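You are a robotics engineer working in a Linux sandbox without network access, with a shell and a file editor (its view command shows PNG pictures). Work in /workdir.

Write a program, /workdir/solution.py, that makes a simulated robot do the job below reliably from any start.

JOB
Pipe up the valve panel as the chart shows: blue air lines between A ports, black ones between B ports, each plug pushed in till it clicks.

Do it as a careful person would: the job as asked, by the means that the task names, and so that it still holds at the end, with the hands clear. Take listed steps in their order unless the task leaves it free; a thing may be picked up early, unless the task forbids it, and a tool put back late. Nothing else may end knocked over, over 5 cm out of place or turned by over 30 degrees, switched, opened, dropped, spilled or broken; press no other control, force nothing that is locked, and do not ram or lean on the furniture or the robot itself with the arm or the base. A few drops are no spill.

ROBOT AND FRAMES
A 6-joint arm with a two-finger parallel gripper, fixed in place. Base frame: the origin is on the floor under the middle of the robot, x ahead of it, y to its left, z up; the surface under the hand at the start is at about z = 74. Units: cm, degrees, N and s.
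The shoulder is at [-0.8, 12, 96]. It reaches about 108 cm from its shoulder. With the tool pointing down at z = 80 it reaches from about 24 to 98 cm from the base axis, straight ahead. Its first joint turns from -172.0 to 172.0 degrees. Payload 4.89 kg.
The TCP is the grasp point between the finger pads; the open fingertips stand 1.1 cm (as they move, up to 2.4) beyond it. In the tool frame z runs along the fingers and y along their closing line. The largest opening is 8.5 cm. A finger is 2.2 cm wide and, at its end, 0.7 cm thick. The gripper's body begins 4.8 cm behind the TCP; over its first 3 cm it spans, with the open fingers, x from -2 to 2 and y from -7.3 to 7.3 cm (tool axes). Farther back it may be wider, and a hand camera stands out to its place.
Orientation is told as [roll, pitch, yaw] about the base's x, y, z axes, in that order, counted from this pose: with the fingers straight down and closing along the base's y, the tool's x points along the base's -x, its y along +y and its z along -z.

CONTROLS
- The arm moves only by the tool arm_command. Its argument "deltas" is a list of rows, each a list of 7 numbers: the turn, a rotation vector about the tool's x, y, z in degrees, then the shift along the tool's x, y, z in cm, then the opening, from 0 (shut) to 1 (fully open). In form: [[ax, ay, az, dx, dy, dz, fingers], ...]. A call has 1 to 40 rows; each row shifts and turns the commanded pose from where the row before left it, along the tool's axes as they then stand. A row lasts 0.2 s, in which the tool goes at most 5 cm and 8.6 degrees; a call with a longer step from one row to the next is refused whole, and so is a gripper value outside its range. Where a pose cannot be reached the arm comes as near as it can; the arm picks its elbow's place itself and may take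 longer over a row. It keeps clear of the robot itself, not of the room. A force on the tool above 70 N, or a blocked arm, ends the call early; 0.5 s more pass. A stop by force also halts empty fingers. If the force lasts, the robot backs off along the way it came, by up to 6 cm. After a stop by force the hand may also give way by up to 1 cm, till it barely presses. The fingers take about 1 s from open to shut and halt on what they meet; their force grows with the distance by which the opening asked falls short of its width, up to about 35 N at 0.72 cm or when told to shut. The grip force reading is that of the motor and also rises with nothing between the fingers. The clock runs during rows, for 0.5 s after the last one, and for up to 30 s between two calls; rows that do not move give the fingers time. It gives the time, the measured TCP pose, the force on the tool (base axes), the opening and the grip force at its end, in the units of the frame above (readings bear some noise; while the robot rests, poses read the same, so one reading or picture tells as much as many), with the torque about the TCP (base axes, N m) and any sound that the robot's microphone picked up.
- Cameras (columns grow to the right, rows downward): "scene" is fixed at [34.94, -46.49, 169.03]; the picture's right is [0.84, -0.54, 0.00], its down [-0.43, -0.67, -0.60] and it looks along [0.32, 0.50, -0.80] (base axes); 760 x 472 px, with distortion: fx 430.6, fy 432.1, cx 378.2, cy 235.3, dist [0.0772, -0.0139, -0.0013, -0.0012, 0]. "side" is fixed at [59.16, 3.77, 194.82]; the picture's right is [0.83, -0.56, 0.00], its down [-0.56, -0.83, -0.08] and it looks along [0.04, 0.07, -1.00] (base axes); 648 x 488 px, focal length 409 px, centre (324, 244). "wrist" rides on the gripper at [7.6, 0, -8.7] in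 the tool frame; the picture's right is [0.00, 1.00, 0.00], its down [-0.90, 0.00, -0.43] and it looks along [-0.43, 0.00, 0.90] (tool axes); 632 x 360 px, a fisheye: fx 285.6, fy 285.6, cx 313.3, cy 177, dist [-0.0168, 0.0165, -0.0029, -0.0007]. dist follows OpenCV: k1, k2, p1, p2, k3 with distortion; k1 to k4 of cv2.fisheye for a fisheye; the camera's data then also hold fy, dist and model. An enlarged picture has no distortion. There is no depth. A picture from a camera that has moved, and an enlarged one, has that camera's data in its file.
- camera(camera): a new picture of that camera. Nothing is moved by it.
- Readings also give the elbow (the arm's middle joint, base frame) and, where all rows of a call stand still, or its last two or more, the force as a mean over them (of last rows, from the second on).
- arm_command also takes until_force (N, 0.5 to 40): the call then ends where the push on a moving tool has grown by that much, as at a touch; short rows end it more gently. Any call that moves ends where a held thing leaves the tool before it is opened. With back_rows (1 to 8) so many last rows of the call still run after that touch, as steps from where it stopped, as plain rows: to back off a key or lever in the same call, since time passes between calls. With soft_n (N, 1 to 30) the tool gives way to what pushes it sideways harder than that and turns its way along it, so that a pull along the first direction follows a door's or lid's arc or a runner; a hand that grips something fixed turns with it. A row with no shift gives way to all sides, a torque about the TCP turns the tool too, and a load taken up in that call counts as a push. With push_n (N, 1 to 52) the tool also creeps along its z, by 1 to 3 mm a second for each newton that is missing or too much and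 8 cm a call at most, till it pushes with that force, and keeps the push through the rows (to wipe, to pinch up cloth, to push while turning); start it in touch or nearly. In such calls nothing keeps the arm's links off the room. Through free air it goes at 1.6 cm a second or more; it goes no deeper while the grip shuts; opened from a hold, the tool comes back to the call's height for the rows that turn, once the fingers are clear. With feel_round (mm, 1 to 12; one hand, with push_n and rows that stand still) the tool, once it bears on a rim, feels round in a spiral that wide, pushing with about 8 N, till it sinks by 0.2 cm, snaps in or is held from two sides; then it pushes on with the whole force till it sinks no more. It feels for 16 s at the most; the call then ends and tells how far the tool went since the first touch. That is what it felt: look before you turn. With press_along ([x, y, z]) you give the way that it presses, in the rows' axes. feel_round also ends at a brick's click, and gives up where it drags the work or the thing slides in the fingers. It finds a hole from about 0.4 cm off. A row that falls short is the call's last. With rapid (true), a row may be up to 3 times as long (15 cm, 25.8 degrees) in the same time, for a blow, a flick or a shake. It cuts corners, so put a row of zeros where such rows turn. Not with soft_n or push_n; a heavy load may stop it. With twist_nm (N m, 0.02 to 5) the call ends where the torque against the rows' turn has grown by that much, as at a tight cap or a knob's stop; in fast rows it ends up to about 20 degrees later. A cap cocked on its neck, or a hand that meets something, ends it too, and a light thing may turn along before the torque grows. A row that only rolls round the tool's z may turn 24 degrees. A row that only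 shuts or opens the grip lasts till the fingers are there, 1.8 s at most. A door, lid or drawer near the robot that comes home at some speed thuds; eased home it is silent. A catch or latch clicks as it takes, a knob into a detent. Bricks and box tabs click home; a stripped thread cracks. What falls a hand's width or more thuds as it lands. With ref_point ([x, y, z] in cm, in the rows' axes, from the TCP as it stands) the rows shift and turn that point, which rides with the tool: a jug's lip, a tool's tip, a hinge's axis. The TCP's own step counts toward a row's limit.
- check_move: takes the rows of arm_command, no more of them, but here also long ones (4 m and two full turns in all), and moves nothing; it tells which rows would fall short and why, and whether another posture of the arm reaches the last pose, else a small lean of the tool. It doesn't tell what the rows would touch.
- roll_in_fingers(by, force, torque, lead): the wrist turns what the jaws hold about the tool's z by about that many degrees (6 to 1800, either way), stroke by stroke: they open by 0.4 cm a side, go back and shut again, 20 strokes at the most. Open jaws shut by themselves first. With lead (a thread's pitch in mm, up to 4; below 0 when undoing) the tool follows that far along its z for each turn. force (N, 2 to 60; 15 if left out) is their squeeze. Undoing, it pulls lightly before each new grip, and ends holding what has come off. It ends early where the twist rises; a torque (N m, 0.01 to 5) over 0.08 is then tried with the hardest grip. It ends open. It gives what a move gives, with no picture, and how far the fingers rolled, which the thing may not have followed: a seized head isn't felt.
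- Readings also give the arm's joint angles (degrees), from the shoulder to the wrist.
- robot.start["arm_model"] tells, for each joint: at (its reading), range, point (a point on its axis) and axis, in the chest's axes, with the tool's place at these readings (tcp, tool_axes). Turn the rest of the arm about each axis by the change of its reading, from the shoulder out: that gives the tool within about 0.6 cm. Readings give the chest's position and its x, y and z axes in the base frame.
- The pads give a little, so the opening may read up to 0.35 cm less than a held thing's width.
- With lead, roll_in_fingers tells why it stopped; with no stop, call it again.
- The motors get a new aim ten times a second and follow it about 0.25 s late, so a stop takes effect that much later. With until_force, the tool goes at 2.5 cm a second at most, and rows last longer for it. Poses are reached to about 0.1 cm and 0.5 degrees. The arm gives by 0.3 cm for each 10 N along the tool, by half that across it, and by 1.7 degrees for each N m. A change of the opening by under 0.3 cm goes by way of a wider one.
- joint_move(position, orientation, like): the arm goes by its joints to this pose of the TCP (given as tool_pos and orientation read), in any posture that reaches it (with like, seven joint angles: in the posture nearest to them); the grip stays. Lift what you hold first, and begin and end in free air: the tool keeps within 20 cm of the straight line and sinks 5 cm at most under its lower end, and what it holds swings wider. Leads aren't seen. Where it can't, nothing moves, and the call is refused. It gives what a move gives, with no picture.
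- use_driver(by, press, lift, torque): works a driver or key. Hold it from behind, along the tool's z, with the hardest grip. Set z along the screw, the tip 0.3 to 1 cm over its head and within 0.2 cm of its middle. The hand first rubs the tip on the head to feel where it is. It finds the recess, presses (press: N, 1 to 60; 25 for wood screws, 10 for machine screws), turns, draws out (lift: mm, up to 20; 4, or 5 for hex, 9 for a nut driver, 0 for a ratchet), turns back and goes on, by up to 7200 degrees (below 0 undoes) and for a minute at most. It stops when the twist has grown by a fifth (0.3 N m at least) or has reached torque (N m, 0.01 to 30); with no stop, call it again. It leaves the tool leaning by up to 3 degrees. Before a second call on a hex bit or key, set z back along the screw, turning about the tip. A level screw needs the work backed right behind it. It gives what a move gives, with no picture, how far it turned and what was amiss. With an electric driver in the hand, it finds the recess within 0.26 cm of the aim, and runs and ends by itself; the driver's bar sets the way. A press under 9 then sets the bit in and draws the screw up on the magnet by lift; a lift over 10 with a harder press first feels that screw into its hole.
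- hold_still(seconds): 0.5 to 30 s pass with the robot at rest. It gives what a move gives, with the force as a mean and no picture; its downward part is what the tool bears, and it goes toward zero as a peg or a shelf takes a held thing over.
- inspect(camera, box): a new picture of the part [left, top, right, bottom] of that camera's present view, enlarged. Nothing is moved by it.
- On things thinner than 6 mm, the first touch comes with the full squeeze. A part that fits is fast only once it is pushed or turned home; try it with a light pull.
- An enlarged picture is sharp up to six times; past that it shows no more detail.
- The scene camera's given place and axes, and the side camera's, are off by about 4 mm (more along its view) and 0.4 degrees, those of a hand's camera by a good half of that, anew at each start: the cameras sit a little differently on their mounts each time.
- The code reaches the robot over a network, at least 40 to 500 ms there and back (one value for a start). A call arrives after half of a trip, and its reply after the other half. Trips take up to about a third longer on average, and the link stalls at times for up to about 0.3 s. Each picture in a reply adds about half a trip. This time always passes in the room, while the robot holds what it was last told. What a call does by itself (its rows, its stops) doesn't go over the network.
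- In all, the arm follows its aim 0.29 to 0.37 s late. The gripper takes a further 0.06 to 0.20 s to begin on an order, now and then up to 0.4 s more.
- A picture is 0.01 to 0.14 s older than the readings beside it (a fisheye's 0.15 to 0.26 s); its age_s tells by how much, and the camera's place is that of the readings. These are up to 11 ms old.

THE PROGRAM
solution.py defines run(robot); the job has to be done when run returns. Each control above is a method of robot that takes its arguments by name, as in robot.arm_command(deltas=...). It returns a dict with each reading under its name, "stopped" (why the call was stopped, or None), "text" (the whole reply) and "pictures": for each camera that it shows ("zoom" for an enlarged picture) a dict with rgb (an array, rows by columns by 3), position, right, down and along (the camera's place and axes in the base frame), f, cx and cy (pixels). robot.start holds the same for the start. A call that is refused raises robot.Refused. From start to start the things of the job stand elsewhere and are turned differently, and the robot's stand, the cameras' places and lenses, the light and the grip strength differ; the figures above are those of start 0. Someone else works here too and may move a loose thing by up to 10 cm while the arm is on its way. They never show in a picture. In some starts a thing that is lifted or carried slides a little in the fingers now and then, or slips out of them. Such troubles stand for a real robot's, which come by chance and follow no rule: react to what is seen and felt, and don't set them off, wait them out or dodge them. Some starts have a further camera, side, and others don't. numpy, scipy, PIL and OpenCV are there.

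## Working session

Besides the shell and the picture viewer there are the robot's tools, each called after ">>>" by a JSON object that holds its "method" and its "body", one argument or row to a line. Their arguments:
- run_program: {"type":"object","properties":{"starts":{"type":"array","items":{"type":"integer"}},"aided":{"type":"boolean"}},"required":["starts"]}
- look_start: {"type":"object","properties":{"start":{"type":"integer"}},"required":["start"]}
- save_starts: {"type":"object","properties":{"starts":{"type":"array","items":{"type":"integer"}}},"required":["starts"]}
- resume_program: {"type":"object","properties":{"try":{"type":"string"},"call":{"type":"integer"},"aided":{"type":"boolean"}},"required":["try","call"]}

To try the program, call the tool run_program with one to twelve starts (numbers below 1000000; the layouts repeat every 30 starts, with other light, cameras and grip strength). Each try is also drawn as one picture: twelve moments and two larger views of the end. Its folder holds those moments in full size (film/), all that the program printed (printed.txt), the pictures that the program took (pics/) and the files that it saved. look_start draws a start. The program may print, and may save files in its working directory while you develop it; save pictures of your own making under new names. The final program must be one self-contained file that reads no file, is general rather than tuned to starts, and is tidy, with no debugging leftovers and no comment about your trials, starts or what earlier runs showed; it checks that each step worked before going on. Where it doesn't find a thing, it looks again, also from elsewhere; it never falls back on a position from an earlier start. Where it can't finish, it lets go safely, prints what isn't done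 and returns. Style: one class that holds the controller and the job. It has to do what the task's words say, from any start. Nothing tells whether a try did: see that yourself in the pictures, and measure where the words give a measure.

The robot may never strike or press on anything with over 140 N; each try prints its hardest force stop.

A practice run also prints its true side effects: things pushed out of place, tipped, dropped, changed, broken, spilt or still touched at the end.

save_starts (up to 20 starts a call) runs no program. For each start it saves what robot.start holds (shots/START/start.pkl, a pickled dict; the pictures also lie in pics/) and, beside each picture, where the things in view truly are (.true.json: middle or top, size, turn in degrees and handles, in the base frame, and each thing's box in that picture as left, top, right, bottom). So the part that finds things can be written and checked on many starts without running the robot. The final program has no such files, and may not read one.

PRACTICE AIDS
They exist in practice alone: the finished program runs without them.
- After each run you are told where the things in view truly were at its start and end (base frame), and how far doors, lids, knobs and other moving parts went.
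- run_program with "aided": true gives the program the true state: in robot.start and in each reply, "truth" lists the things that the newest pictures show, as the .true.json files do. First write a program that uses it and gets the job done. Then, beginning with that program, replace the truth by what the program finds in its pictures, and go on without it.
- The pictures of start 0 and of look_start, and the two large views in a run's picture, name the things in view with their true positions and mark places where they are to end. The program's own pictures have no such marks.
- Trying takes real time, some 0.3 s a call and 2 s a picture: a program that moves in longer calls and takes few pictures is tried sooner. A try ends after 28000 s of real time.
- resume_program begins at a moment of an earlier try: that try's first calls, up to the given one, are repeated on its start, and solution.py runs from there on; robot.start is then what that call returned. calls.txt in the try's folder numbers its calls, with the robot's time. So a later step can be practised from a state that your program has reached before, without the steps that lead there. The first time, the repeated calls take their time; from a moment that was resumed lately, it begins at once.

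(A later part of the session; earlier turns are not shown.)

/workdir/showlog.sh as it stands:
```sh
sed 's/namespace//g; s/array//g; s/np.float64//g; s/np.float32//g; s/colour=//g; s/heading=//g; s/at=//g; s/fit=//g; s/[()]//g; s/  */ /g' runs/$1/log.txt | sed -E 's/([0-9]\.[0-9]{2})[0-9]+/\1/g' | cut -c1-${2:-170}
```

>>> {"method": "run_program", "body": {
  "starts": [106,126,104,130,146,175,98,103,93,119,92,135]
}}

```text
start 106: the program ran to its end; ended at 881 s after 348 calls; force stops 0; side effects: none; picture: runs/021_start106/film.png
truly, at the start (base frame, cm): blue air line middle [14.4, 77.2, 74.2]; blue air plug middle [18.8, 91.6, 74.6], turned -23.0 degrees; blue air plug middle [19.4, 84.1, 74.6], turned -22.0 degrees; black air line middle [13.3, 66.1, 74.7]; black air plug middle [24.1, 76.4, 74.6], turned 140.0 degrees; black air plug middle [19.7, 70.9, 74.6], turned 118.0 degrees; blue air line middle [21.5, 66.9, 74.2]; blue air plug middle [29.5, 79.5, 74.6], turned -38.0 degrees; blue air plug middle [28.3, 72.2, 74.6], turned -38.0 degrees; black air line middle [58.7, 17.4, 74.4]; black air plug middle [69.4, 27.8, 74.6], turned -57.0 degrees; black air plug middle [66.4, 21.3, 74.6], turned -47.0 degrees; blue air line middle [60.7, 16.2, 74.3]; blue air plug middle [74.4, 21.6, 74.6], turned -76.0 degrees; blue air plug middle [69.7, 16.4, 74.6], turned -73.0 degrees; black air line middle [73.2, 13.5, 74.2]
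truly, at the end (base frame, cm): blue air line middle [35.6, 37.5, 75.3]; blue air plug middle [33.2, 53.7, 77.6], turned -45.0 degrees; blue air plug middle [50.6, 36.4, 77.6], turned -45.0 degrees; black air line middle [37.0, 36.0, 76.0]; black air plug middle [53.2, 33.7, 77.6], turned 135.0 degrees; black air plug middle [35.9, 51.0, 77.5], turned 135.0 degrees; blue air line middle [24.7, 47.8, 76.0]; blue air plug middle [39.7, 47.3, 77.6], turned -45.0 degrees; blue air plug middle [27.3, 59.7, 77.6], turned 135.0 degrees; black air line middle [29.8, 41.9, 76.0]; black air plug middle [30.0, 57.0, 77.6], turned -45.0 degrees; black air plug middle [42.3, 44.6, 77.6], turned -45.0 degrees; blue air line middle [44.3, 27.2, 75.6]; blue air plug middle [45.1, 41.8, 77.6], turned -45.0 degrees; blue air plug middle [57.0, 30.0, 77.6], turned -45.0 degrees; black air line middle [45.5, 26.1, 76.4]
All six air lines are plugged in as the chart shows.

start 126: the program ran to its end; ended at 1188 s after 449 calls; force stops 0; side effects: none; picture: runs/021_start126/film.png
truly, at the start (base frame, cm): blue air line middle [7.0, 74.4, 74.2]; blue air plug middle [19.7, 82.3, 74.6], turned -63.0 degrees; blue air plug middle [15.5, 76.3, 74.6], turned -63.0 degrees; black air line middle [12.4, 65.3, 74.2]; black air plug middle [23.3, 75.5, 74.6], turned -52.0 degrees; black air plug middle [20.3, 68.8, 74.6], turned -53.0 degrees; blue air line middle [27.0, 62.9, 74.2]; blue air plug middle [35.7, 75.1, 74.6], turned -41.0 degrees; blue air plug middle [34.1, 67.9, 74.6], turned -41.0 degrees; black air line middle [72.9, 26.6, 74.2]; black air plug middle [78.9, 40.3, 74.6], turned -39.0 degrees; black air plug middle [77.5, 33.1, 74.6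], turned -39.0 degrees; blue air line middle [78.6, 12.7, 74.2]; blue air plug middle [79.9, 27.6, 74.6], turned -10.0 degrees; blue air plug middle [82.1, 20.5, 74.6], turned -7.0 degrees; black air line middle [70.8, 4.2, 74.4]
truly, at the end (base frame, cm): blue air line middle [36.5, 30.1, 75.6]; blue air plug middle [33.2, 46.6, 77.6], turned -45.0 degrees; blue air plug middle [50.6, 29.3, 77.6], turned -45.0 degrees; black air line middle [38.1, 27.8, 75.4]; black air plug middle [35.9, 44.0, 77.6], turned -45.0 degrees; black air plug middle [53.2, 26.7, 77.6], turned -45.0 degrees; blue air line middle [24.6, 40.4, 75.9]; blue air plug middle [39.7, 40.2, 77.6], turned -45.0 degrees; blue air plug middle [27.3, 52.6, 77.6], turned 135.0 degrees; black air line middle [27.1, 38.0, 76.3]; black air plug middle [42.4, 37.5, 77.6], turned 135.0 degrees; black air plug middle [30.0, 49.9, 77.6], turned 135.0 degrees; blue air line middle [43.3, 21.7, 76.6]; blue air plug middle [57.0, 22.9, 77.6], turned 135.0 degrees; blue air plug middle [45.1, 34.8, 77.6], turned -45.0 degrees; black air line middle [45.9, 18.7, 75.5]
Setback: something lay in the fingers' way to a hose.
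All six air lines are plugged in as the chart shows.

start 104: the program ran to its end; ended at 848 s after 345 calls; force stops 0; side effects: none; picture: runs/021_start104/film.png
truly, at the start (base frame, cm): blue air line middle [49.0, 45.7, 74.3]; blue air plug middle [64.2, 46.1, 74.6], turned -93.0 degrees; blue air plug middle [56.9, 43.4, 74.6], turned -92.0 degrees; black air line middle [47.4, 40.5, 74.3]; black air plug middle [61.4, 35.6, 74.6], turned -114.0 degrees; black air plug middle [54.3, 34.9, 74.6], turned -116.0 degrees; blue air line middle [48.2, 25.5, 74.2]; blue air plug middle [62.6, 29.7, 74.6], turned -79.0 degrees; blue air plug middle [56.9, 25.0, 74.6], turned -79.0 degrees; black air line middle [60.3, -33.9, 74.2]; black air plug middle [75.3, -34.9, 74.6], turned -103.0 degrees; black air plug middle [68.1, -36.7, 74.6], turned -102.0 degrees; blue air line middle [70.6, -40.1, 74.2]; blue air plug middle [84.7, -34.7, 74.6], turned -75.0 degrees; blue air plug middle [79.2, -39.9, 74.6], turned -76.0 degrees; black air line middle [63.9, -43.0, 74.4]
truly, at the end (base frame, cm): blue air line middle [45.7, 7.5, 75.6]; blue air plug middle [56.5, 17.9, 77.6], turned -90.0 degrees; blue air plug middle [56.5, 0.4, 77.6], turned -90.0 degrees; black air line middle [46.7, -6.2, 75.9]; black air plug middle [56.5, -18.8, 77.6], turned 90.0 degrees; black air plug middle [56.5, 5.7, 77.6], turned -90.0 degrees; blue air line middle [47.1, -1.8, 75.4]; blue air plug middle [56.5, -15.0, 77.6], turned -90.0 degrees; blue air plug middle [56.5, 9.5, 77.6], turned 90.0 degrees; black air line middle [45.8, 3.1, 76.1]; black air plug middle [56.5, 14.1, 77.6], turned -90.0 degrees; black air plug middle [56.5, -3.4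, 77.6], turned -90.0 degrees; blue air line middle [45.5, -15.6, 76.3]; blue air plug middle [56.5, -24.1, 77.6], turned 90.0 degrees; blue air plug middle [56.5, -7.3, 77.6], turned -90.0 degrees; black air line middle [46.0, -18.3, 76.6]
All six air lines are plugged in as the chart shows.

start 130: the program ran to its end; ended at 978 s after 363 calls; force stops 0; side effects: none; picture: runs/021_start130/film.png
truly, at the start (base frame, cm): blue air line middle [12.3, 59.5, 74.3]; blue air plug middle [20.9, 71.8, 74.6], turned -39.0 degrees; blue air plug middle [19.3, 64.5, 74.6], turned -39.0 degrees; black air line middle [16.1, 54.9, 74.3]; black air plug middle [30.4, 60.6, 74.6], turned -68.0 degrees; black air plug middle [24.2, 54.6, 74.6], turned -74.0 degrees; blue air line middle [39.4, 60.0, 74.2]; blue air plug middle [45.4, 73.1, 74.6], turned -18.0 degrees; blue air plug middle [46.7, 65.8, 74.6], turned -19.0 degrees; black air line middle [76.9, 16.3, 74.7]; black air plug middle [87.8, 26.5, 74.6], turned -56.0 degrees; black air plug middle [84.3, 20.0, 74.6], turned -56.0 degrees; blue air line middle [72.8, 1.7, 74.2]; blue air plug middle [83.1, 12.6, 74.6], turned -49.0 degrees; blue air plug middle [80.6, 5.7, 74.6], turned -49.0 degrees; black air line middle [78.6, 0.2, 74.2]
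truly, at the end (base frame, cm): blue air line middle [42.4, 23.4, 75.4]; blue air plug middle [40.3, 39.6, 77.6], turned -45.0 degrees; blue air plug middle [57.6, 22.3, 77.6], turned -45.0 degrees; black air line middle [44.1, 21.9, 76.1]; black air plug middle [60.3, 19.6, 77.6], turned 136.0 degrees; black air plug middle [43.0, 36.9, 77.6], turned 135.0 degrees; blue air line middle [33.2, 31.3, 75.9]; blue air plug middle [34.4, 45.5, 77.6], turned -45.0 degrees; blue air plug middle [46.7, 33.2, 77.6], turned 135.0 degrees; black air line middle [36.8, 27.7, 76.4]; black air plug middle [37.0, 42.8, 77.6], turned -45.0 degrees; black air plug middle [49.4, 30.5, 77.6], turned -45.0 degrees; blue air line middle [50.0, 14.4, 76.3]; blue air plug middle [64.0, 15.8, 77.6], turned 135.0 degrees; blue air plug middle [52.2, 27.7, 77.6], turned -45.0 degrees; black air line middle [52.8, 12.7, 76.7]
All six air lines are plugged in as the chart shows.

start 146: the program ran to its end; ended at 906 s after 358 calls; force stops 0; side effects: none; picture: runs/021_start146/film.png
truly, at the start (base frame, cm): blue air line middle [55.4, 63.9, 74.4]; blue air plug middle [70.3, 61.6, 74.7], turned -101.0 degrees; blue air plug middle [62.7, 59.1, 74.7], turned -105.0 degrees; black air line middle [65.7, 59.3, 74.2]; black air plug middle [79.4, 53.5, 74.6], turned -118.0 degrees; black air plug middle [72.1, 53.5, 74.6], turned -118.0 degrees; blue air line middle [53.0, 45.7, 74.2]; blue air plug middle [67.9, 47.6, 74.6], turned -88.0 degrees; blue air plug middle [61.5, 43.9, 74.6], turned -88.0 degrees; black air line middle [71.9, -7.8, 76.4]; black air plug middle [83.8, -14.4, 74.7], turned -116.0 degrees; black air plug middle [76.3, -14.9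, 74.6], turned -113.0 degrees; blue air line middle [51.0, -16.9, 74.2]; blue air plug middle [64.8, -22.8, 74.6], turned -119.0 degrees; blue air plug middle [57.4, -22.8, 74.6], turned -119.0 degrees; black air line middle [58.9, -32.2, 74.2]
truly, at the end (base frame, cm): blue air line middle [45.9, 29.8, 76.4]; blue air plug middle [56.5, 20.4, 77.6], turned -90.0 degrees; blue air plug middle [56.5, 37.9, 77.6], turned 90.0 degrees; black air line middle [47.0, 13.8, 76.1]; black air plug middle [56.5, 1.2, 77.6], turned 91.0 degrees; black air plug middle [56.5, 25.7, 77.6], turned -90.0 degrees; blue air line middle [47.1, 18.5, 75.4]; blue air plug middle [56.5, 5.0, 77.6], turned -90.0 degrees; blue air plug middle [56.5, 29.5, 77.6], turned 90.0 degrees; black air line middle [45.6, 26.9, 77.1]; black air plug middle [56.5, 34.1, 77.6], turned -91.0 degrees; black air plug middle [56.5, 16.6, 77.6], turned -90.0 degrees; blue air line middle [45.7, 5.1, 76.3]; blue air plug middle [56.5, -4.1, 77.5], turned 90.0 degrees; blue air plug middle [56.5, 12.7, 77.6], turned -90.0 degrees; black air line middle [45.8, 1.2, 76.5]
All six air lines are plugged in as the chart shows.

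start 175: the program ran to its end; ended at 940 s after 359 calls; force stops 0; side effects: none; picture: runs/021_start175/film.png
truly, at the start (base frame, cm): blue air line middle [55.5, 62.0, 74.2]; blue air plug middle [70.4, 60.7, 74.6], turned -100.0 degrees; blue air plug middle [63.4, 58.4, 74.6], turned -100.0 degrees; black air line middle [72.3, 41.2, 74.7]; black air plug middle [85.5, 44.2, 74.6], turned -63.0 degrees; black air plug middle [81.2, 38.1, 74.6], turned -63.0 degrees; blue air line middle [60.9, 48.7, 74.2]; blue air plug middle [75.1, 43.9, 74.6], turned -114.0 degrees; blue air plug middle [67.7, 43.4, 74.6], turned -114.0 degrees; black air line middle [72.9, -17.1, 74.7]; black air plug middle [87.7, -15.7, 74.6], turned -92.0 degrees; black air plug middle [81.1, -18.9, 74.6], turned -93.0 degrees; blue air line middle [62.9, -25.9, 74.2]; blue air plug middle [77.9, -25.5, 74.6], turned -94.0 degrees; blue air plug middle [71.1, -28.5, 74.6], turned -94.0 degrees; black air line middle [51.4, -31.7, 74.2]
truly, at the end (base frame, cm): blue air line middle [51.7, 11.4, 75.3]; blue air plug middle [61.5, 24.5, 77.6], turned -90.0 degrees; blue air plug middle [61.5, 0.0, 77.6], turned -90.0 degrees; black air line middle [51.9, 8.7, 75.7]; black air plug middle [61.5, 20.7, 77.6], turned -90.0 degrees; black air plug middle [61.5, -3.8, 77.6], turned 90.0 degrees; blue air line middle [50.6, 22.6, 75.6]; blue air plug middle [61.5, 32.9, 77.6], turned -90.0 degrees; blue air plug middle [61.5, 15.4, 77.6], turned -90.0 degrees; black air line middle [50.7, 18.5, 75.9]; black air plug middle [61.5, 29.1, 77.6], turned -90.0 degrees; black air plug middle [61.5, 11.6, 77.6], turned -90.0 degrees; blue air line middle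 [50.6, 0.1, 76.5]; blue air plug middle [61.5, -9.1, 77.6], turned 90.0 degrees; blue air plug middle [61.5, 7.7, 77.6], turned -90.0 degrees; black air line middle [50.6, -5.8, 75.5]
All six air lines are plugged in as the chart shows.

start 98: the program ran to its end; ended at 941 s after 344 calls; force stops 0; side effects: none; picture: runs/021_start98/film.png
truly, at the start (base frame, cm): blue air line middle [21.3, 68.9, 74.2]; blue air plug middle [30.8, 80.4, 74.6], turned -45.0 degrees; blue air plug middle [28.7, 73.4, 74.6], turned -45.0 degrees; black air line middle [34.5, 63.3, 74.2]; black air plug middle [38.0, 77.8, 74.6], turned -19.0 degrees; black air plug middle [39.2, 70.5, 74.6], turned -19.0 degrees; blue air line middle [30.5, 52.7, 74.4]; blue air plug middle [39.5, 64.6, 74.7], turned -38.0 degrees; blue air plug middle [37.6, 57.7, 74.6], turned -43.0 degrees; black air line middle [75.5, 13.3, 74.2]; black air plug middle [86.5, 23.5, 74.6], turned -56.0 degrees; black air plug middle [83.1, 17.0, 74.6], turned -56.0 degrees; blue air line middle [75.3, 2.1, 74.2]; blue air plug middle [86.0, 12.7, 74.6], turned -51.0 degrees; blue air plug middle [83.2, 5.8, 74.6], turned -51.0 degrees; black air line middle [85.8, 0.1, 74.2]
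truly, at the end (base frame, cm): blue air line middle [42.6, 23.3, 75.4]; blue air plug middle [40.3, 39.6, 77.6], turned -45.0 degrees; blue air plug middle [57.6, 22.3, 77.6], turned -45.0 degrees; black air line middle [45.3, 20.6, 75.5]; black air plug middle [43.0, 36.9, 77.6], turned -45.0 degrees; black air plug middle [60.3, 19.6, 77.6], turned -45.0 degrees; blue air line middle [33.4, 33.5, 77.3]; blue air plug middle [46.7, 33.1, 77.6], turned -45.0 degrees; blue air plug middle [34.4, 45.5, 77.6], turned 135.0 degrees; black air line middle [35.6, 28.7, 75.5]; black air plug middle [37.0, 42.8, 77.6], turned -45.0 degrees; black air plug middle [49.4, 30.4, 77.6], turned -45.0 degrees; blue air line middle [49.9, 14.7, 76.4]; blue air plug middle [64.1, 15.8, 77.6], turned 135.0 degrees; blue air plug middle [52.2, 27.7, 77.6], turned -45.0 degrees; black air line middle [52.7, 12.0, 76.5]
All six air lines are plugged in as the chart shows.

start 103: the program ran to its end; ended at 952 s after 357 calls; force stops 0; side effects: none; picture: runs/021_start103/film.png
truly, at the start (base frame, cm): blue air line middle [70.7, 57.3, 74.2]; blue air plug middle [84.4, 51.4, 74.6], turned -119.0 degrees; blue air plug middle [77.1, 51.4, 74.6], turned -119.0 degrees; black air line middle [65.5, 48.8, 74.2]; black air plug middle [80.4, 45.0, 74.6], turned -102.0 degrees; black air plug middle [71.6, 43.3, 74.6], turned -117.0 degrees; blue air line middle [68.4, 39.9, 74.2]; blue air plug middle [83.2, 38.1, 74.6], turned -100.0 degrees; blue air plug middle [76.5, 36.2, 74.6], turned -103.0 degrees; black air line middle [72.2, -24.1, 74.2]; black air plug middle [87.0, -22.1, 74.6], turned -88.0 degrees; black air plug middle [80.6, -25.9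, 74.6], turned -88.0 degrees; blue air line middle [59.7, -32.8, 74.2]; blue air plug middle [74.7, -32.9, 74.6], turned -95.0 degrees; blue air plug middle [67.9, -35.8, 74.6], turned -96.0 degrees; black air line middle [67.5, -43.1, 74.2]
truly, at the end (base frame, cm): blue air line middle [51.6, 6.4, 75.5]; blue air plug middle [61.5, 19.5, 77.6], turned -90.0 degrees; blue air plug middle [61.5, -5.0, 77.6], turned -90.0 degrees; black air line middle [51.7, 2.6, 75.3]; black air plug middle [61.5, 15.7, 77.6], turned -90.0 degrees; black air plug middle [61.5, -8.8, 77.6], turned -90.0 degrees; blue air line middle [50.9, 21.1, 75.8]; blue air plug middle [61.5, 10.4, 77.6], turned -90.0 degrees; blue air plug middle [61.5, 27.9, 77.6], turned 90.0 degrees; black air line middle [50.7, 16.6, 76.0]; black air plug middle [61.5, 6.6, 77.6], turned 90.0 degrees; black air plug middle [61.5, 24.1, 77.5], turned 90.0 degrees; blue air line middle [50.7, -4.7, 76.3]; blue air plug middle [61.4, -14.1, 77.6], turned 90.0 degrees; blue air plug middle [61.5, 2.7, 77.6], turned -90.0 degrees; black air line middle [50.8, -9.0, 76.5]
All six air lines are plugged in as the chart shows.

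start 93: the program ran to its end; ended at 2495 s after 999 calls; force stops 1, the hardest at 325 N; side effects: none; picture: runs/021_start93/film.png
truly, at the start (base frame, cm): blue air line middle [62.2, 53.7, 74.2]; blue air plug middle [77.0, 56.1, 74.6], turned -86.0 degrees; blue air plug middle [70.7, 52.1, 74.6], turned -86.0 degrees; black air line middle [81.3, 37.0, 74.2]; black air plug middle [95.4, 32.0, 74.6], turned -115.0 degrees; black air plug middle [88.0, 31.7, 74.6], turned -115.0 degrees; blue air line middle [65.1, 39.9, 74.3]; blue air plug middle [80.3, 37.5, 74.6], turned -101.0 degrees; blue air plug middle [72.2, 36.3, 74.6], turned -100.0 degrees; black air line middle [70.2, -23.8, 74.3]; black air plug middle [85.1, -26.1, 74.6], turned -111.0 degrees; black air plug middle [77.7, -27.0, 74.6], turned -111.0 degrees; blue air line middle [72.7, -28.7, 74.2]; blue air plug middle [87.2, -32.4, 74.6], turned -110.0 degrees; blue air plug middle [79.9, -33.5, 74.6], turned -110.0 degrees; black air line middle [69.3, -36.6, 74.2]
truly, at the end (base frame, cm): blue air line middle [62.1, -20.8, 75.0]; blue air plug middle [65.9, -5.1, 77.6], turned -86.0 degrees; blue air plug middle [75.0, -32.1, 74.6], turned -50.0 degrees; black air line middle [81.3, 37.0, 74.2]; black air plug middle [95.4, 32.0, 74.6], turned -115.0 degrees; black air plug middle [88.0, 31.7, 74.6], turned -115.0 degrees; blue air line middle [65.1, 39.9, 74.3]; blue air plug middle [80.3, 37.5, 74.6], turned -101.0 degrees; blue air plug middle [72.2, 36.3, 74.6], turned -100.0 degrees; black air line middle [70.2, -23.8, 74.3]; black air plug middle [85.1, -26.1, 74.6], turned -111.0 degrees; black air plug middle [77.7, -27.1, 74.6], turned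 -111.0 degrees; blue air line middle [72.7, -28.3, 74.2]; blue air plug middle [87.2, -32.4, 74.6], turned -110.0 degrees; blue air plug middle [80.4, -30.9, 74.6], turned -97.0 degrees; black air line middle [69.3, -36.6, 74.2]
lug was not caught cleanly.
Setback: a hose was not caught cleanly.
Setback: a hose was not caught cleanly.
Setback: a hose was not caught cleanly.
Setback: a hose was not caught cleanly.
Setback: a hose was not caught cleanly.
Setback: a hose was not caught cleanly.
Setback: a hose was not caught cleanly.
Setback: a hose was not caught cleanly.
Setback: a hose was not caught cleanly.
Setback: a hose was not caught cleanly.
Setback: a hose was not caught cleanly.
Setback: a plug was not caught cleanly.
Setback: a hose was not caught cleanly.
Setback: a hose was not caught cleanly.
Setback: a hose was not caught cleanly.
Setback: a hose was not caught cleanly.
Setback: a hose was not caught cleanly.
Setback: a hose was not caught cleanly.
Setback: a plug was not caught cleanly.
Setback: a hose was not caught cleanly.
Setback: a hose was not caught cleanly.
Setback: a hose was not caught cleanly.
Setback: a hose was not caught cleanly.
Setback: a hose was not caught cleanly.
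Setback: a hose was not caught cleanly.
Setback: a hose was not caught cleanly.
Setback: a hose was not caught cleanly.
Setback: a hose was not caught cleanly.
Setback: a hose was not caught cleanly.
Setback: a plug was not caught cleanly.
Setback: a hose was not caught cleanly.
Setback: a hose was not caught cleanly.
Setback: a hose was not caught cleanly.
Setback: a hose was not caught cleanly.
Setback: a hose was not caught cleanly.
Setback: a hose was not caught cleanly.
Setback: a hose was not caught cleanly.
Setback: a plug was not caught cleanly.
Setback: a hose was not caught cleanly.
Setback: a hose was not caught cleanly.
Setback: a hose was not caught cleanly.
Setback: a hose was not caught cleanly.
Setback: a plug was not caught cleanly.
Setback: a hose was not caught cleanly.
Setback: a hose was not caught cleanly.
Setback: a hose was not caught cleanly.
Setback: a hose was not caught cleanly.
Setback: a hose was not caught cleanly.
Setback: a hose was not caught cleanly.
Setback: a hose was not caught cleanly.
Setback: a hose was not caught cleanly.
Not done: the line between the A ports of blocks 1 and 3 from the left.
Not done: the line between the B ports of blocks 1 and 3 from the left.
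Not done: the line between the A ports of blocks 4 and 6 from the left.
Not done: the line between the B ports of blocks 4 and 6 from the left.
Not done: the line between the A ports of blocks 2 and 5 from the left.
Not done: the line between the B ports of blocks 2 and 5 from the left.

start 119: the program ran to its end; ended at 997 s after 398 calls; force stops 0; side effects: none; picture: runs/021_start119/film.png
truly, at the start (base frame, cm): blue air line middle [60.7, 45.3, 74.2]; blue air plug middle [74.5, 51.2, 74.6], turned -72.0 degrees; blue air plug middle [69.4, 45.9, 74.6], turned -72.0 degrees; black air line middle [69.8, 39.8, 74.2]; black air plug middle [84.8, 40.5, 74.6], turned -93.0 degrees; black air plug middle [78.1, 37.3, 74.6], turned -93.0 degrees; blue air line middle [79.1, 30.5, 74.2]; blue air plug middle [93.6, 34.5, 74.6], turned -80.0 degrees; blue air plug middle [87.8, 29.9, 74.6], turned -80.0 degrees; black air line middle [77.4, -28.4, 74.2]; black air plug middle [92.4, -29.3, 74.6], turned -108.0 degrees; black air plug middle [85.1, -30.7, 74.6], turned -108.0 degrees; blue air line middle [61.4, -38.0, 74.2]; blue air plug middle [76.4, -37.0, 74.6], turned -92.0 degrees; blue air plug middle [69.8, -40.3, 74.6], turned -92.0 degrees; black air line middle [64.6, -41.3, 74.4]
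truly, at the end (base frame, cm): blue air line middle [56.5, 1.5, 75.5]; blue air plug middle [66.5, 14.5, 77.6], turned -90.0 degrees; blue air plug middle [66.5, -10.0, 77.6], turned -90.0 degrees; black air line middle [56.6, -2.5, 75.5]; black air plug middle [66.5, 10.7, 77.6], turned -89.0 degrees; black air plug middle [66.5, -13.8, 77.6], turned -90.0 degrees; blue air line middle [56.3, 15.3, 76.0]; blue air plug middle [66.5, 22.9, 77.6], turned 52.0 degrees; blue air plug middle [66.4, 5.4, 77.6], turned 90.0 degrees; black air line middle [55.8, 8.1, 76.3]; black air plug middle [66.5, 19.1, 77.6], turned -90.0 degrees; black air plug middle [66.5, 1.6, 77.6], turned -90.0 degrees; blue air line middle [56.0, -10.0, 76.4]; blue air plug middle [66.5, -19.1, 77.6], turned 91.0 degrees; blue air plug middle [66.5, -2.3, 77.6], turned -90.0 degrees; black air line middle [56.8, -13.1, 76.6]
Setback: a move ended early (stopped in row 1: the held thing left the tool; the commanded pose is now the measured one).
All six air lines are plugged in as the chart shows.

start 92: the program ran to its end; ended at 1019 s after 385 calls; force stops 0; side effects: none; picture: runs/021_start92/film.png
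truly, at the start (base frame, cm): blue air line middle [57.5, 39.0, 74.2]; blue air plug middle [72.1, 42.7, 74.6], turned -81.0 degrees; blue air plug middle [66.2, 38.2, 74.6], turned -81.0 degrees; black air line middle [74.1, 36.3, 74.2]; black air plug middle [89.0, 38.1, 74.6], turned -91.0 degrees; black air plug middle [82.5, 34.8, 74.6], turned -91.0 degrees; blue air line middle [82.1, 29.9, 74.2]; blue air plug middle [96.6, 26.1, 74.6], turned -110.0 degrees; blue air plug middle [89.3, 25.0, 74.6], turned -110.0 degrees; black air line middle [68.3, -36.4, 74.2]; black air plug middle [83.3, -36.2, 74.6], turned -95.0 degrees; black air plug middle [76.5, -39.2, 74.6], turned -95.0 degrees; blue air line middle [71.1, -42.7, 74.3]; blue air plug middle [85.7, -40.5, 74.6], turned -93.0 degrees; blue air plug middle [79.8, -44.9, 74.6], turned -87.0 degrees; black air line middle [66.5, -45.7, 74.3]
truly, at the end (base frame, cm): blue air line middle [57.0, -1.8, 75.4]; blue air plug middle [66.5, -15.0, 77.6], turned -90.0 degrees; blue air plug middle [66.5, 9.5, 77.6], turned 90.0 degrees; black air line middle [56.8, -7.9, 75.6]; black air plug middle [66.5, 5.7, 77.6], turned -90.0 degrees; black air plug middle [66.5, -18.8, 77.6], turned -90.0 degrees; blue air line middle [55.6, 7.6, 75.6]; blue air plug middle [66.5, 17.9, 77.6], turned -90.0 degrees; blue air plug middle [66.5, 0.4, 77.6], turned -90.0 degrees; black air line middle [55.5, -20.7, 75.6]; black air plug middle [66.5, -11.1, 77.6], turned -90.0 degrees; black air plug middle [66.5, -27.9, 77.6], turned -90.0 degrees; blue air line middle [55.6, -16.4, 75.9]; blue air plug middle [66.5, -7.3, 77.6], turned 90.0 degrees; blue air plug middle [66.5, -24.1, 77.6], turned -91.0 degrees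; black air line middle [55.6, 3.8, 75.8]
All six air lines are plugged in as the chart shows.

start 135: the program ran to its end; ended at 923 s after 364 calls; force stops 0; side effects: none; picture: runs/021_start135/film.png
truly, at the start (base frame, cm): blue air line middle [65.9, 51.6, 74.2]; blue air plug middle [80.8, 53.5, 74.6], turned -89.0 degrees; blue air plug middle [74.3, 49.7, 74.6], turned -88.0 degrees; black air line middle [57.2, 46.2, 74.6]; black air plug middle [71.1, 42.5, 74.6], turned 79.0 degrees; black air plug middle [64.8, 42.3, 74.6], turned 58.0 degrees; blue air line middle [68.7, 34.1, 74.2]; blue air plug middle [82.7, 37.6, 74.6], turned -69.0 degrees; blue air plug middle [77.8, 32.0, 74.6], turned -69.0 degrees; black air line middle [51.3, -21.5, 74.2]; black air plug middle [65.5, -26.2, 74.6], turned -114.0 degrees; black air plug middle [58.2, -26.8, 74.6], turned -114.0 degrees; blue air line middle [51.7, -32.4, 74.2]; blue air plug middle [66.7, -31.4, 74.6], turned -91.0 degrees; blue air plug middle [60.1, -34.7, 74.6], turned -91.0 degrees; black air line middle [67.1, -32.0, 74.3]
truly, at the end (base frame, cm): blue air line middle [46.5, 6.3, 75.7]; blue air plug middle [56.5, 19.5, 77.6], turned -90.0 degrees; blue air plug middle [56.5, -5.0, 77.6], turned -90.0 degrees; black air line middle [46.7, 4.3, 75.6]; black air plug middle [56.5, -8.8, 77.6], turned 90.0 degrees; black air plug middle [56.5, 15.7, 77.6], turned 90.0 degrees; blue air line middle [45.9, 18.2, 76.1]; blue air plug middle [56.5, 27.9, 77.6], turned -88.0 degrees; blue air plug middle [56.5, 10.4, 77.6], turned 90.0 degrees; black air line middle [45.5, 13.9, 76.2]; black air plug middle [56.5, 24.1, 77.6], turned -90.0 degrees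; black air plug middle [56.5, 6.6, 77.6], turned -90.0 degrees; blue air line middle [45.5, -5.4, 76.7]; blue air plug middle [56.5, -14.1, 77.6], turned 90.0 degrees; blue air plug middle [56.5, 2.7, 77.6], turned -90.0 degrees; black air line middle [46.0, -10.0, 76.0]
All six air lines are plugged in as the chart shows.
```

```bash
cd /workdir; sh showlog.sh 021_start93 200 | head -70; grep -n -i -E 'force|stopped' runs/021_start93/calls.txt | head; head -c 1500 runs/021_start93/printed.txt
```

```text
[3 0] match 0 -15 12.0 [67.19, 4.78], -0.13
[15 0] calib 31 0.00 [67.52 4.88 0.15] -0.05 [ 0. 0.06 -0.05 0.34 -0.01 0.04]
[17 0] chart [2 0 3 5 4 1] [0.98 0.99 0.98 0.98 0.98 0.99] [0.91 0.05 0.93 0.3 0.94 0.31] -3.85
[23 0] trace 0 [ 1. 47.03 183. ] 5.79
[23 0] trace 0 [ 2.57 31.76 169. ] 5.43
[23 0] trace 1 [ 18.65 27.73 154. ] 5.55
[23 0] clutter [ 3.3 47.15] 0.0
[23 0] clutter [ 9.67 51.05] 0.0
[23 0] clutter [ 4.83 31.32] 0.28
[23 0] clutter [12.91 32.55] 0.85
[23 0] clutter [20.71 26.72] 0.0
[23 0] clutter [28.16 26.9 ] 0.0
[23 0] options [0.2, 0, [ 3.3 , 47.15], 0.7, 0, [ 9.67, 51.05], 8.2, 0, 'hose', 3.6, 0, [ 4.83, 31.32], 16.6, 0, [12.91, 32.55], 8.1, 0, 'hose', 5.7, 1, [20.71, 26.72], 12.3, 1, 'hose']
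[25 0] line 2, 8 8 [-6.81, 1, 8, [-18., 16.], -4.81, -1, 2, [-18. , -11.5]]
[27 0] pick 0, [ 3.18, 47.14], 3.0, 0.99, hose=[], shape=0, 2, dtype=float64 [ 2.48 47.1 76.57 3. -0. ]
[32 0] pin 1.42 2.26 0.84
[33 62] shut 1.33 [ 2.59 47.05 76.74] [-0.05 -0.56 1.43]
[33 62] top [ 2.4 47.07 137.9 0. -60. ]
[36 95] TROUBLE a move ended early stopped in row 36: the held thing left the tool; the commanded pose is now the measured one
[45 0] trace 0 [-17.28 18.34 260. ] 5.20
[45 0] trace 0 [ 2.56 31.77 169. ] 5.11
[45 0] trace 1 [ 18.63 27.76 154. ] 5.75
[45 0] clutter [-16.88 20.6 ] 0.0
[45 0] clutter [-14.05 13.03] 0.0
[45 0] clutter [ 4.82 31.33] 0.31
[45 0] clutter [12.89 32.57] 0.78
[45 0] clutter [20.7 26.75] 0.0
[45 0] clutter [28.15 26.92] 0.0
[45 0] options [-0.8, 0, [-16.88, 20.6 ], -0.6, 0, [-14.05, 13.03], 8.5, 0, 'hose', 4.2, 0, [ 4.82, 31.33], 16.2, 0, [12.89, 32.57], 8.1, 0, 'hose', 5.8, 1, [20.7 , 26.75], 12.3, 1, 'hose']
[47 0] line 2, 8 8 [-6.81, 1, 8, [-18., 16.], -4.81, -1, 2, [-18. , -11.5]]
[49 0] pick 0, [-17.01, 20.66], 81.0, 1.0, hose=[], shape=0, 2, dtype=float64 [-17.12 19.97 76.57 81. -0. ]
[54 0] pin 1.5 2.34 0.83
[55 137] shut 1.31 [-17.06 19.96 76.76] [ 0.13 -0.11 1.37]
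[55 137] top [-17.19 19.94 137.9 0. 0. ]
[59 173] laid [-18. 16.] [-12.7 16. 115.9 0. 0. ] 1.26
[61 0] pin 1.64 2.56 0.91
[61 0] hold 2.55 0.14
[64 179] pre 8 [ -1.8 -10. 79.7 0. 0. ] [-3.46 -9.94 79.76] 1.26
[65 182] push False [-2.18 -9.84 80.2 ] [1.3 0.9 5.5] True
[72 0] port 8 1.0 0.61
[77 202] push False [-2.1 -9.9 79.55] [-2.2 3. -0.5] True
[78 207] feel False [-1.88 -9.77 80.4 ] [-7.6 3.73 1.74]
[79 211] put down [ -8. -10. 76.57 -0. 0. ]
[93 0] trace 0 [-18.15 11.34 248. ] 40.0
[93 0] trace 0 [ 2.51 31.82 169. ] 5.27
[93 0] trace 1 [ 18.64 27.76 154. ] 5.47
[93 0] clutter [-17.29 13.47] 0.0
[93 0] clutter [ 4.77 31.38] 0.32
[93 0] clutter [12.96 32.55] 0.83
[93 0] clutter [20.7 26.75] 0.0
[93 0] clutter [28.22 26.89] 0.0
[93 0] options [1.2, 0, [-17.29, 13.47], 10.3, 0, 'hose', 4.5, 0, [ 4.77, 31.38], 16.5, 0, [12.96, 32.55], 8.1, 0, 'hose', 5.7, 1, [20.7 , 26.75], 12.4, 1, 'hose']
[95 0] line 2, 8 8 [-6.81, 1, 8, [-18., 16.], -4.81, -1, 2, [-18. , -11.5]]
[97 0] pick 0, [-17.36, 13.63], 68.0, 0.99, hose=[], shape=0, 2, dtype=float64 [-17.62 12.98 76.57 68. -0. ]
[103 0] pin 1.7 2.72 1.02
[103 0] tilt [-17.69 12.8 76.62 68. -5.76]
[105 0] pin 1.42 2.28 0.86
[106 266] shut 1.41 [-17.62 12.82 76.66] [ 0.05 -0.19 -0.1 ]
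[106 266] top [-17.69 12.8 137.9 0. 0. ]
[108 280] snag stopped in row 12: the force on the tool changed by as much as was asked; the commanded pose now lies on the row's line, as far along as the tool got [-17.48 12.61 111. ] [ 2.3 -3.1 -5.
[111 288] TROUBLE a line was caught, or slipped, as it was lifted
[118 0] trace 0 [ 2.56 31.82 169. ] 5.34
[118 0] trace 0 [-20.67 12.55 187. ] 40.0
[118 0] trace 1 [ 18.67 27.74 154. ] 6.05
[118 0] clutter [ 4.82 31.38] 0.27
[118 0] clutter [12.99 32.54] 0.84
[118 0] clutter [-18.39 12.83] 0.0
[118 0] clutter [20.74 26.74] 0.0
[118 0] clutter [28.19 26.91] 0.0
[118 0] options [3.6, 0, [ 4.82, 31.38], 16.6, 0, [12.99, 32.54], 8.2, 0, 'hose', 1.4, 0, [-18.39, 12.83], 10.4, 0, 'hose', 5.8, 1, [20.74, 26.74], 12.4, 1, 'hose']
Setback: a move ended early (stopped in row 36: the held thing left the tool; the commanded pose is now the measured one).
Setback: a line was caught, or slipped, as it was lifted.
Setback: a line was caught, or slipped, as it was lifted.
Setback: a plug was not caught cleanly.
Setback: a plug was not caught cleanly.
Setback: a hose was not caught cleanly.
Setback: a hose was not caught cleanly.
Setback: a hose was not caught cleanly.
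Setback: a hose was not caught cleanly.
Setback: a hose was not caught cleanly.
Setback: a hose was not caught cleanly.
Setback: a hose was not caught cleanly.
Setback: a hose was not caught cleanly.
Setback: a hose was not caught cleanly.
Setback: a hose was not caught cleanly.
Setback: a hose was not caught cleanly.
Setback: a plug was not caught cleanly.
Setback: a hose was not caught cleanly.
Setback: a hose was not caught cleanly.
Setback: a hose was not caught cleanly.
Setback: a hose was not caught cleanly.
Setback: a hose was not caught cleanly.
Setback: a hose was not caught cleanly.
Setback: a plug was not caught cleanly.
Setback: a hose was not caught cleanly.
Setback: a hose was not caught cleanly.
Setback: a hose was not caught cleanly.
Setback: a hose was not caught cleanly.
Setback: a hose was not caught cleanly.
Setback: a hose was not caught cleanly.
Setback: a hose was not caught cleanly.
Setback: a hose was not caught cleanly.
Setback: a hose was not caught cleanly.
Setback: a hose was not caught cleanly.
Setback: a plug was n
```

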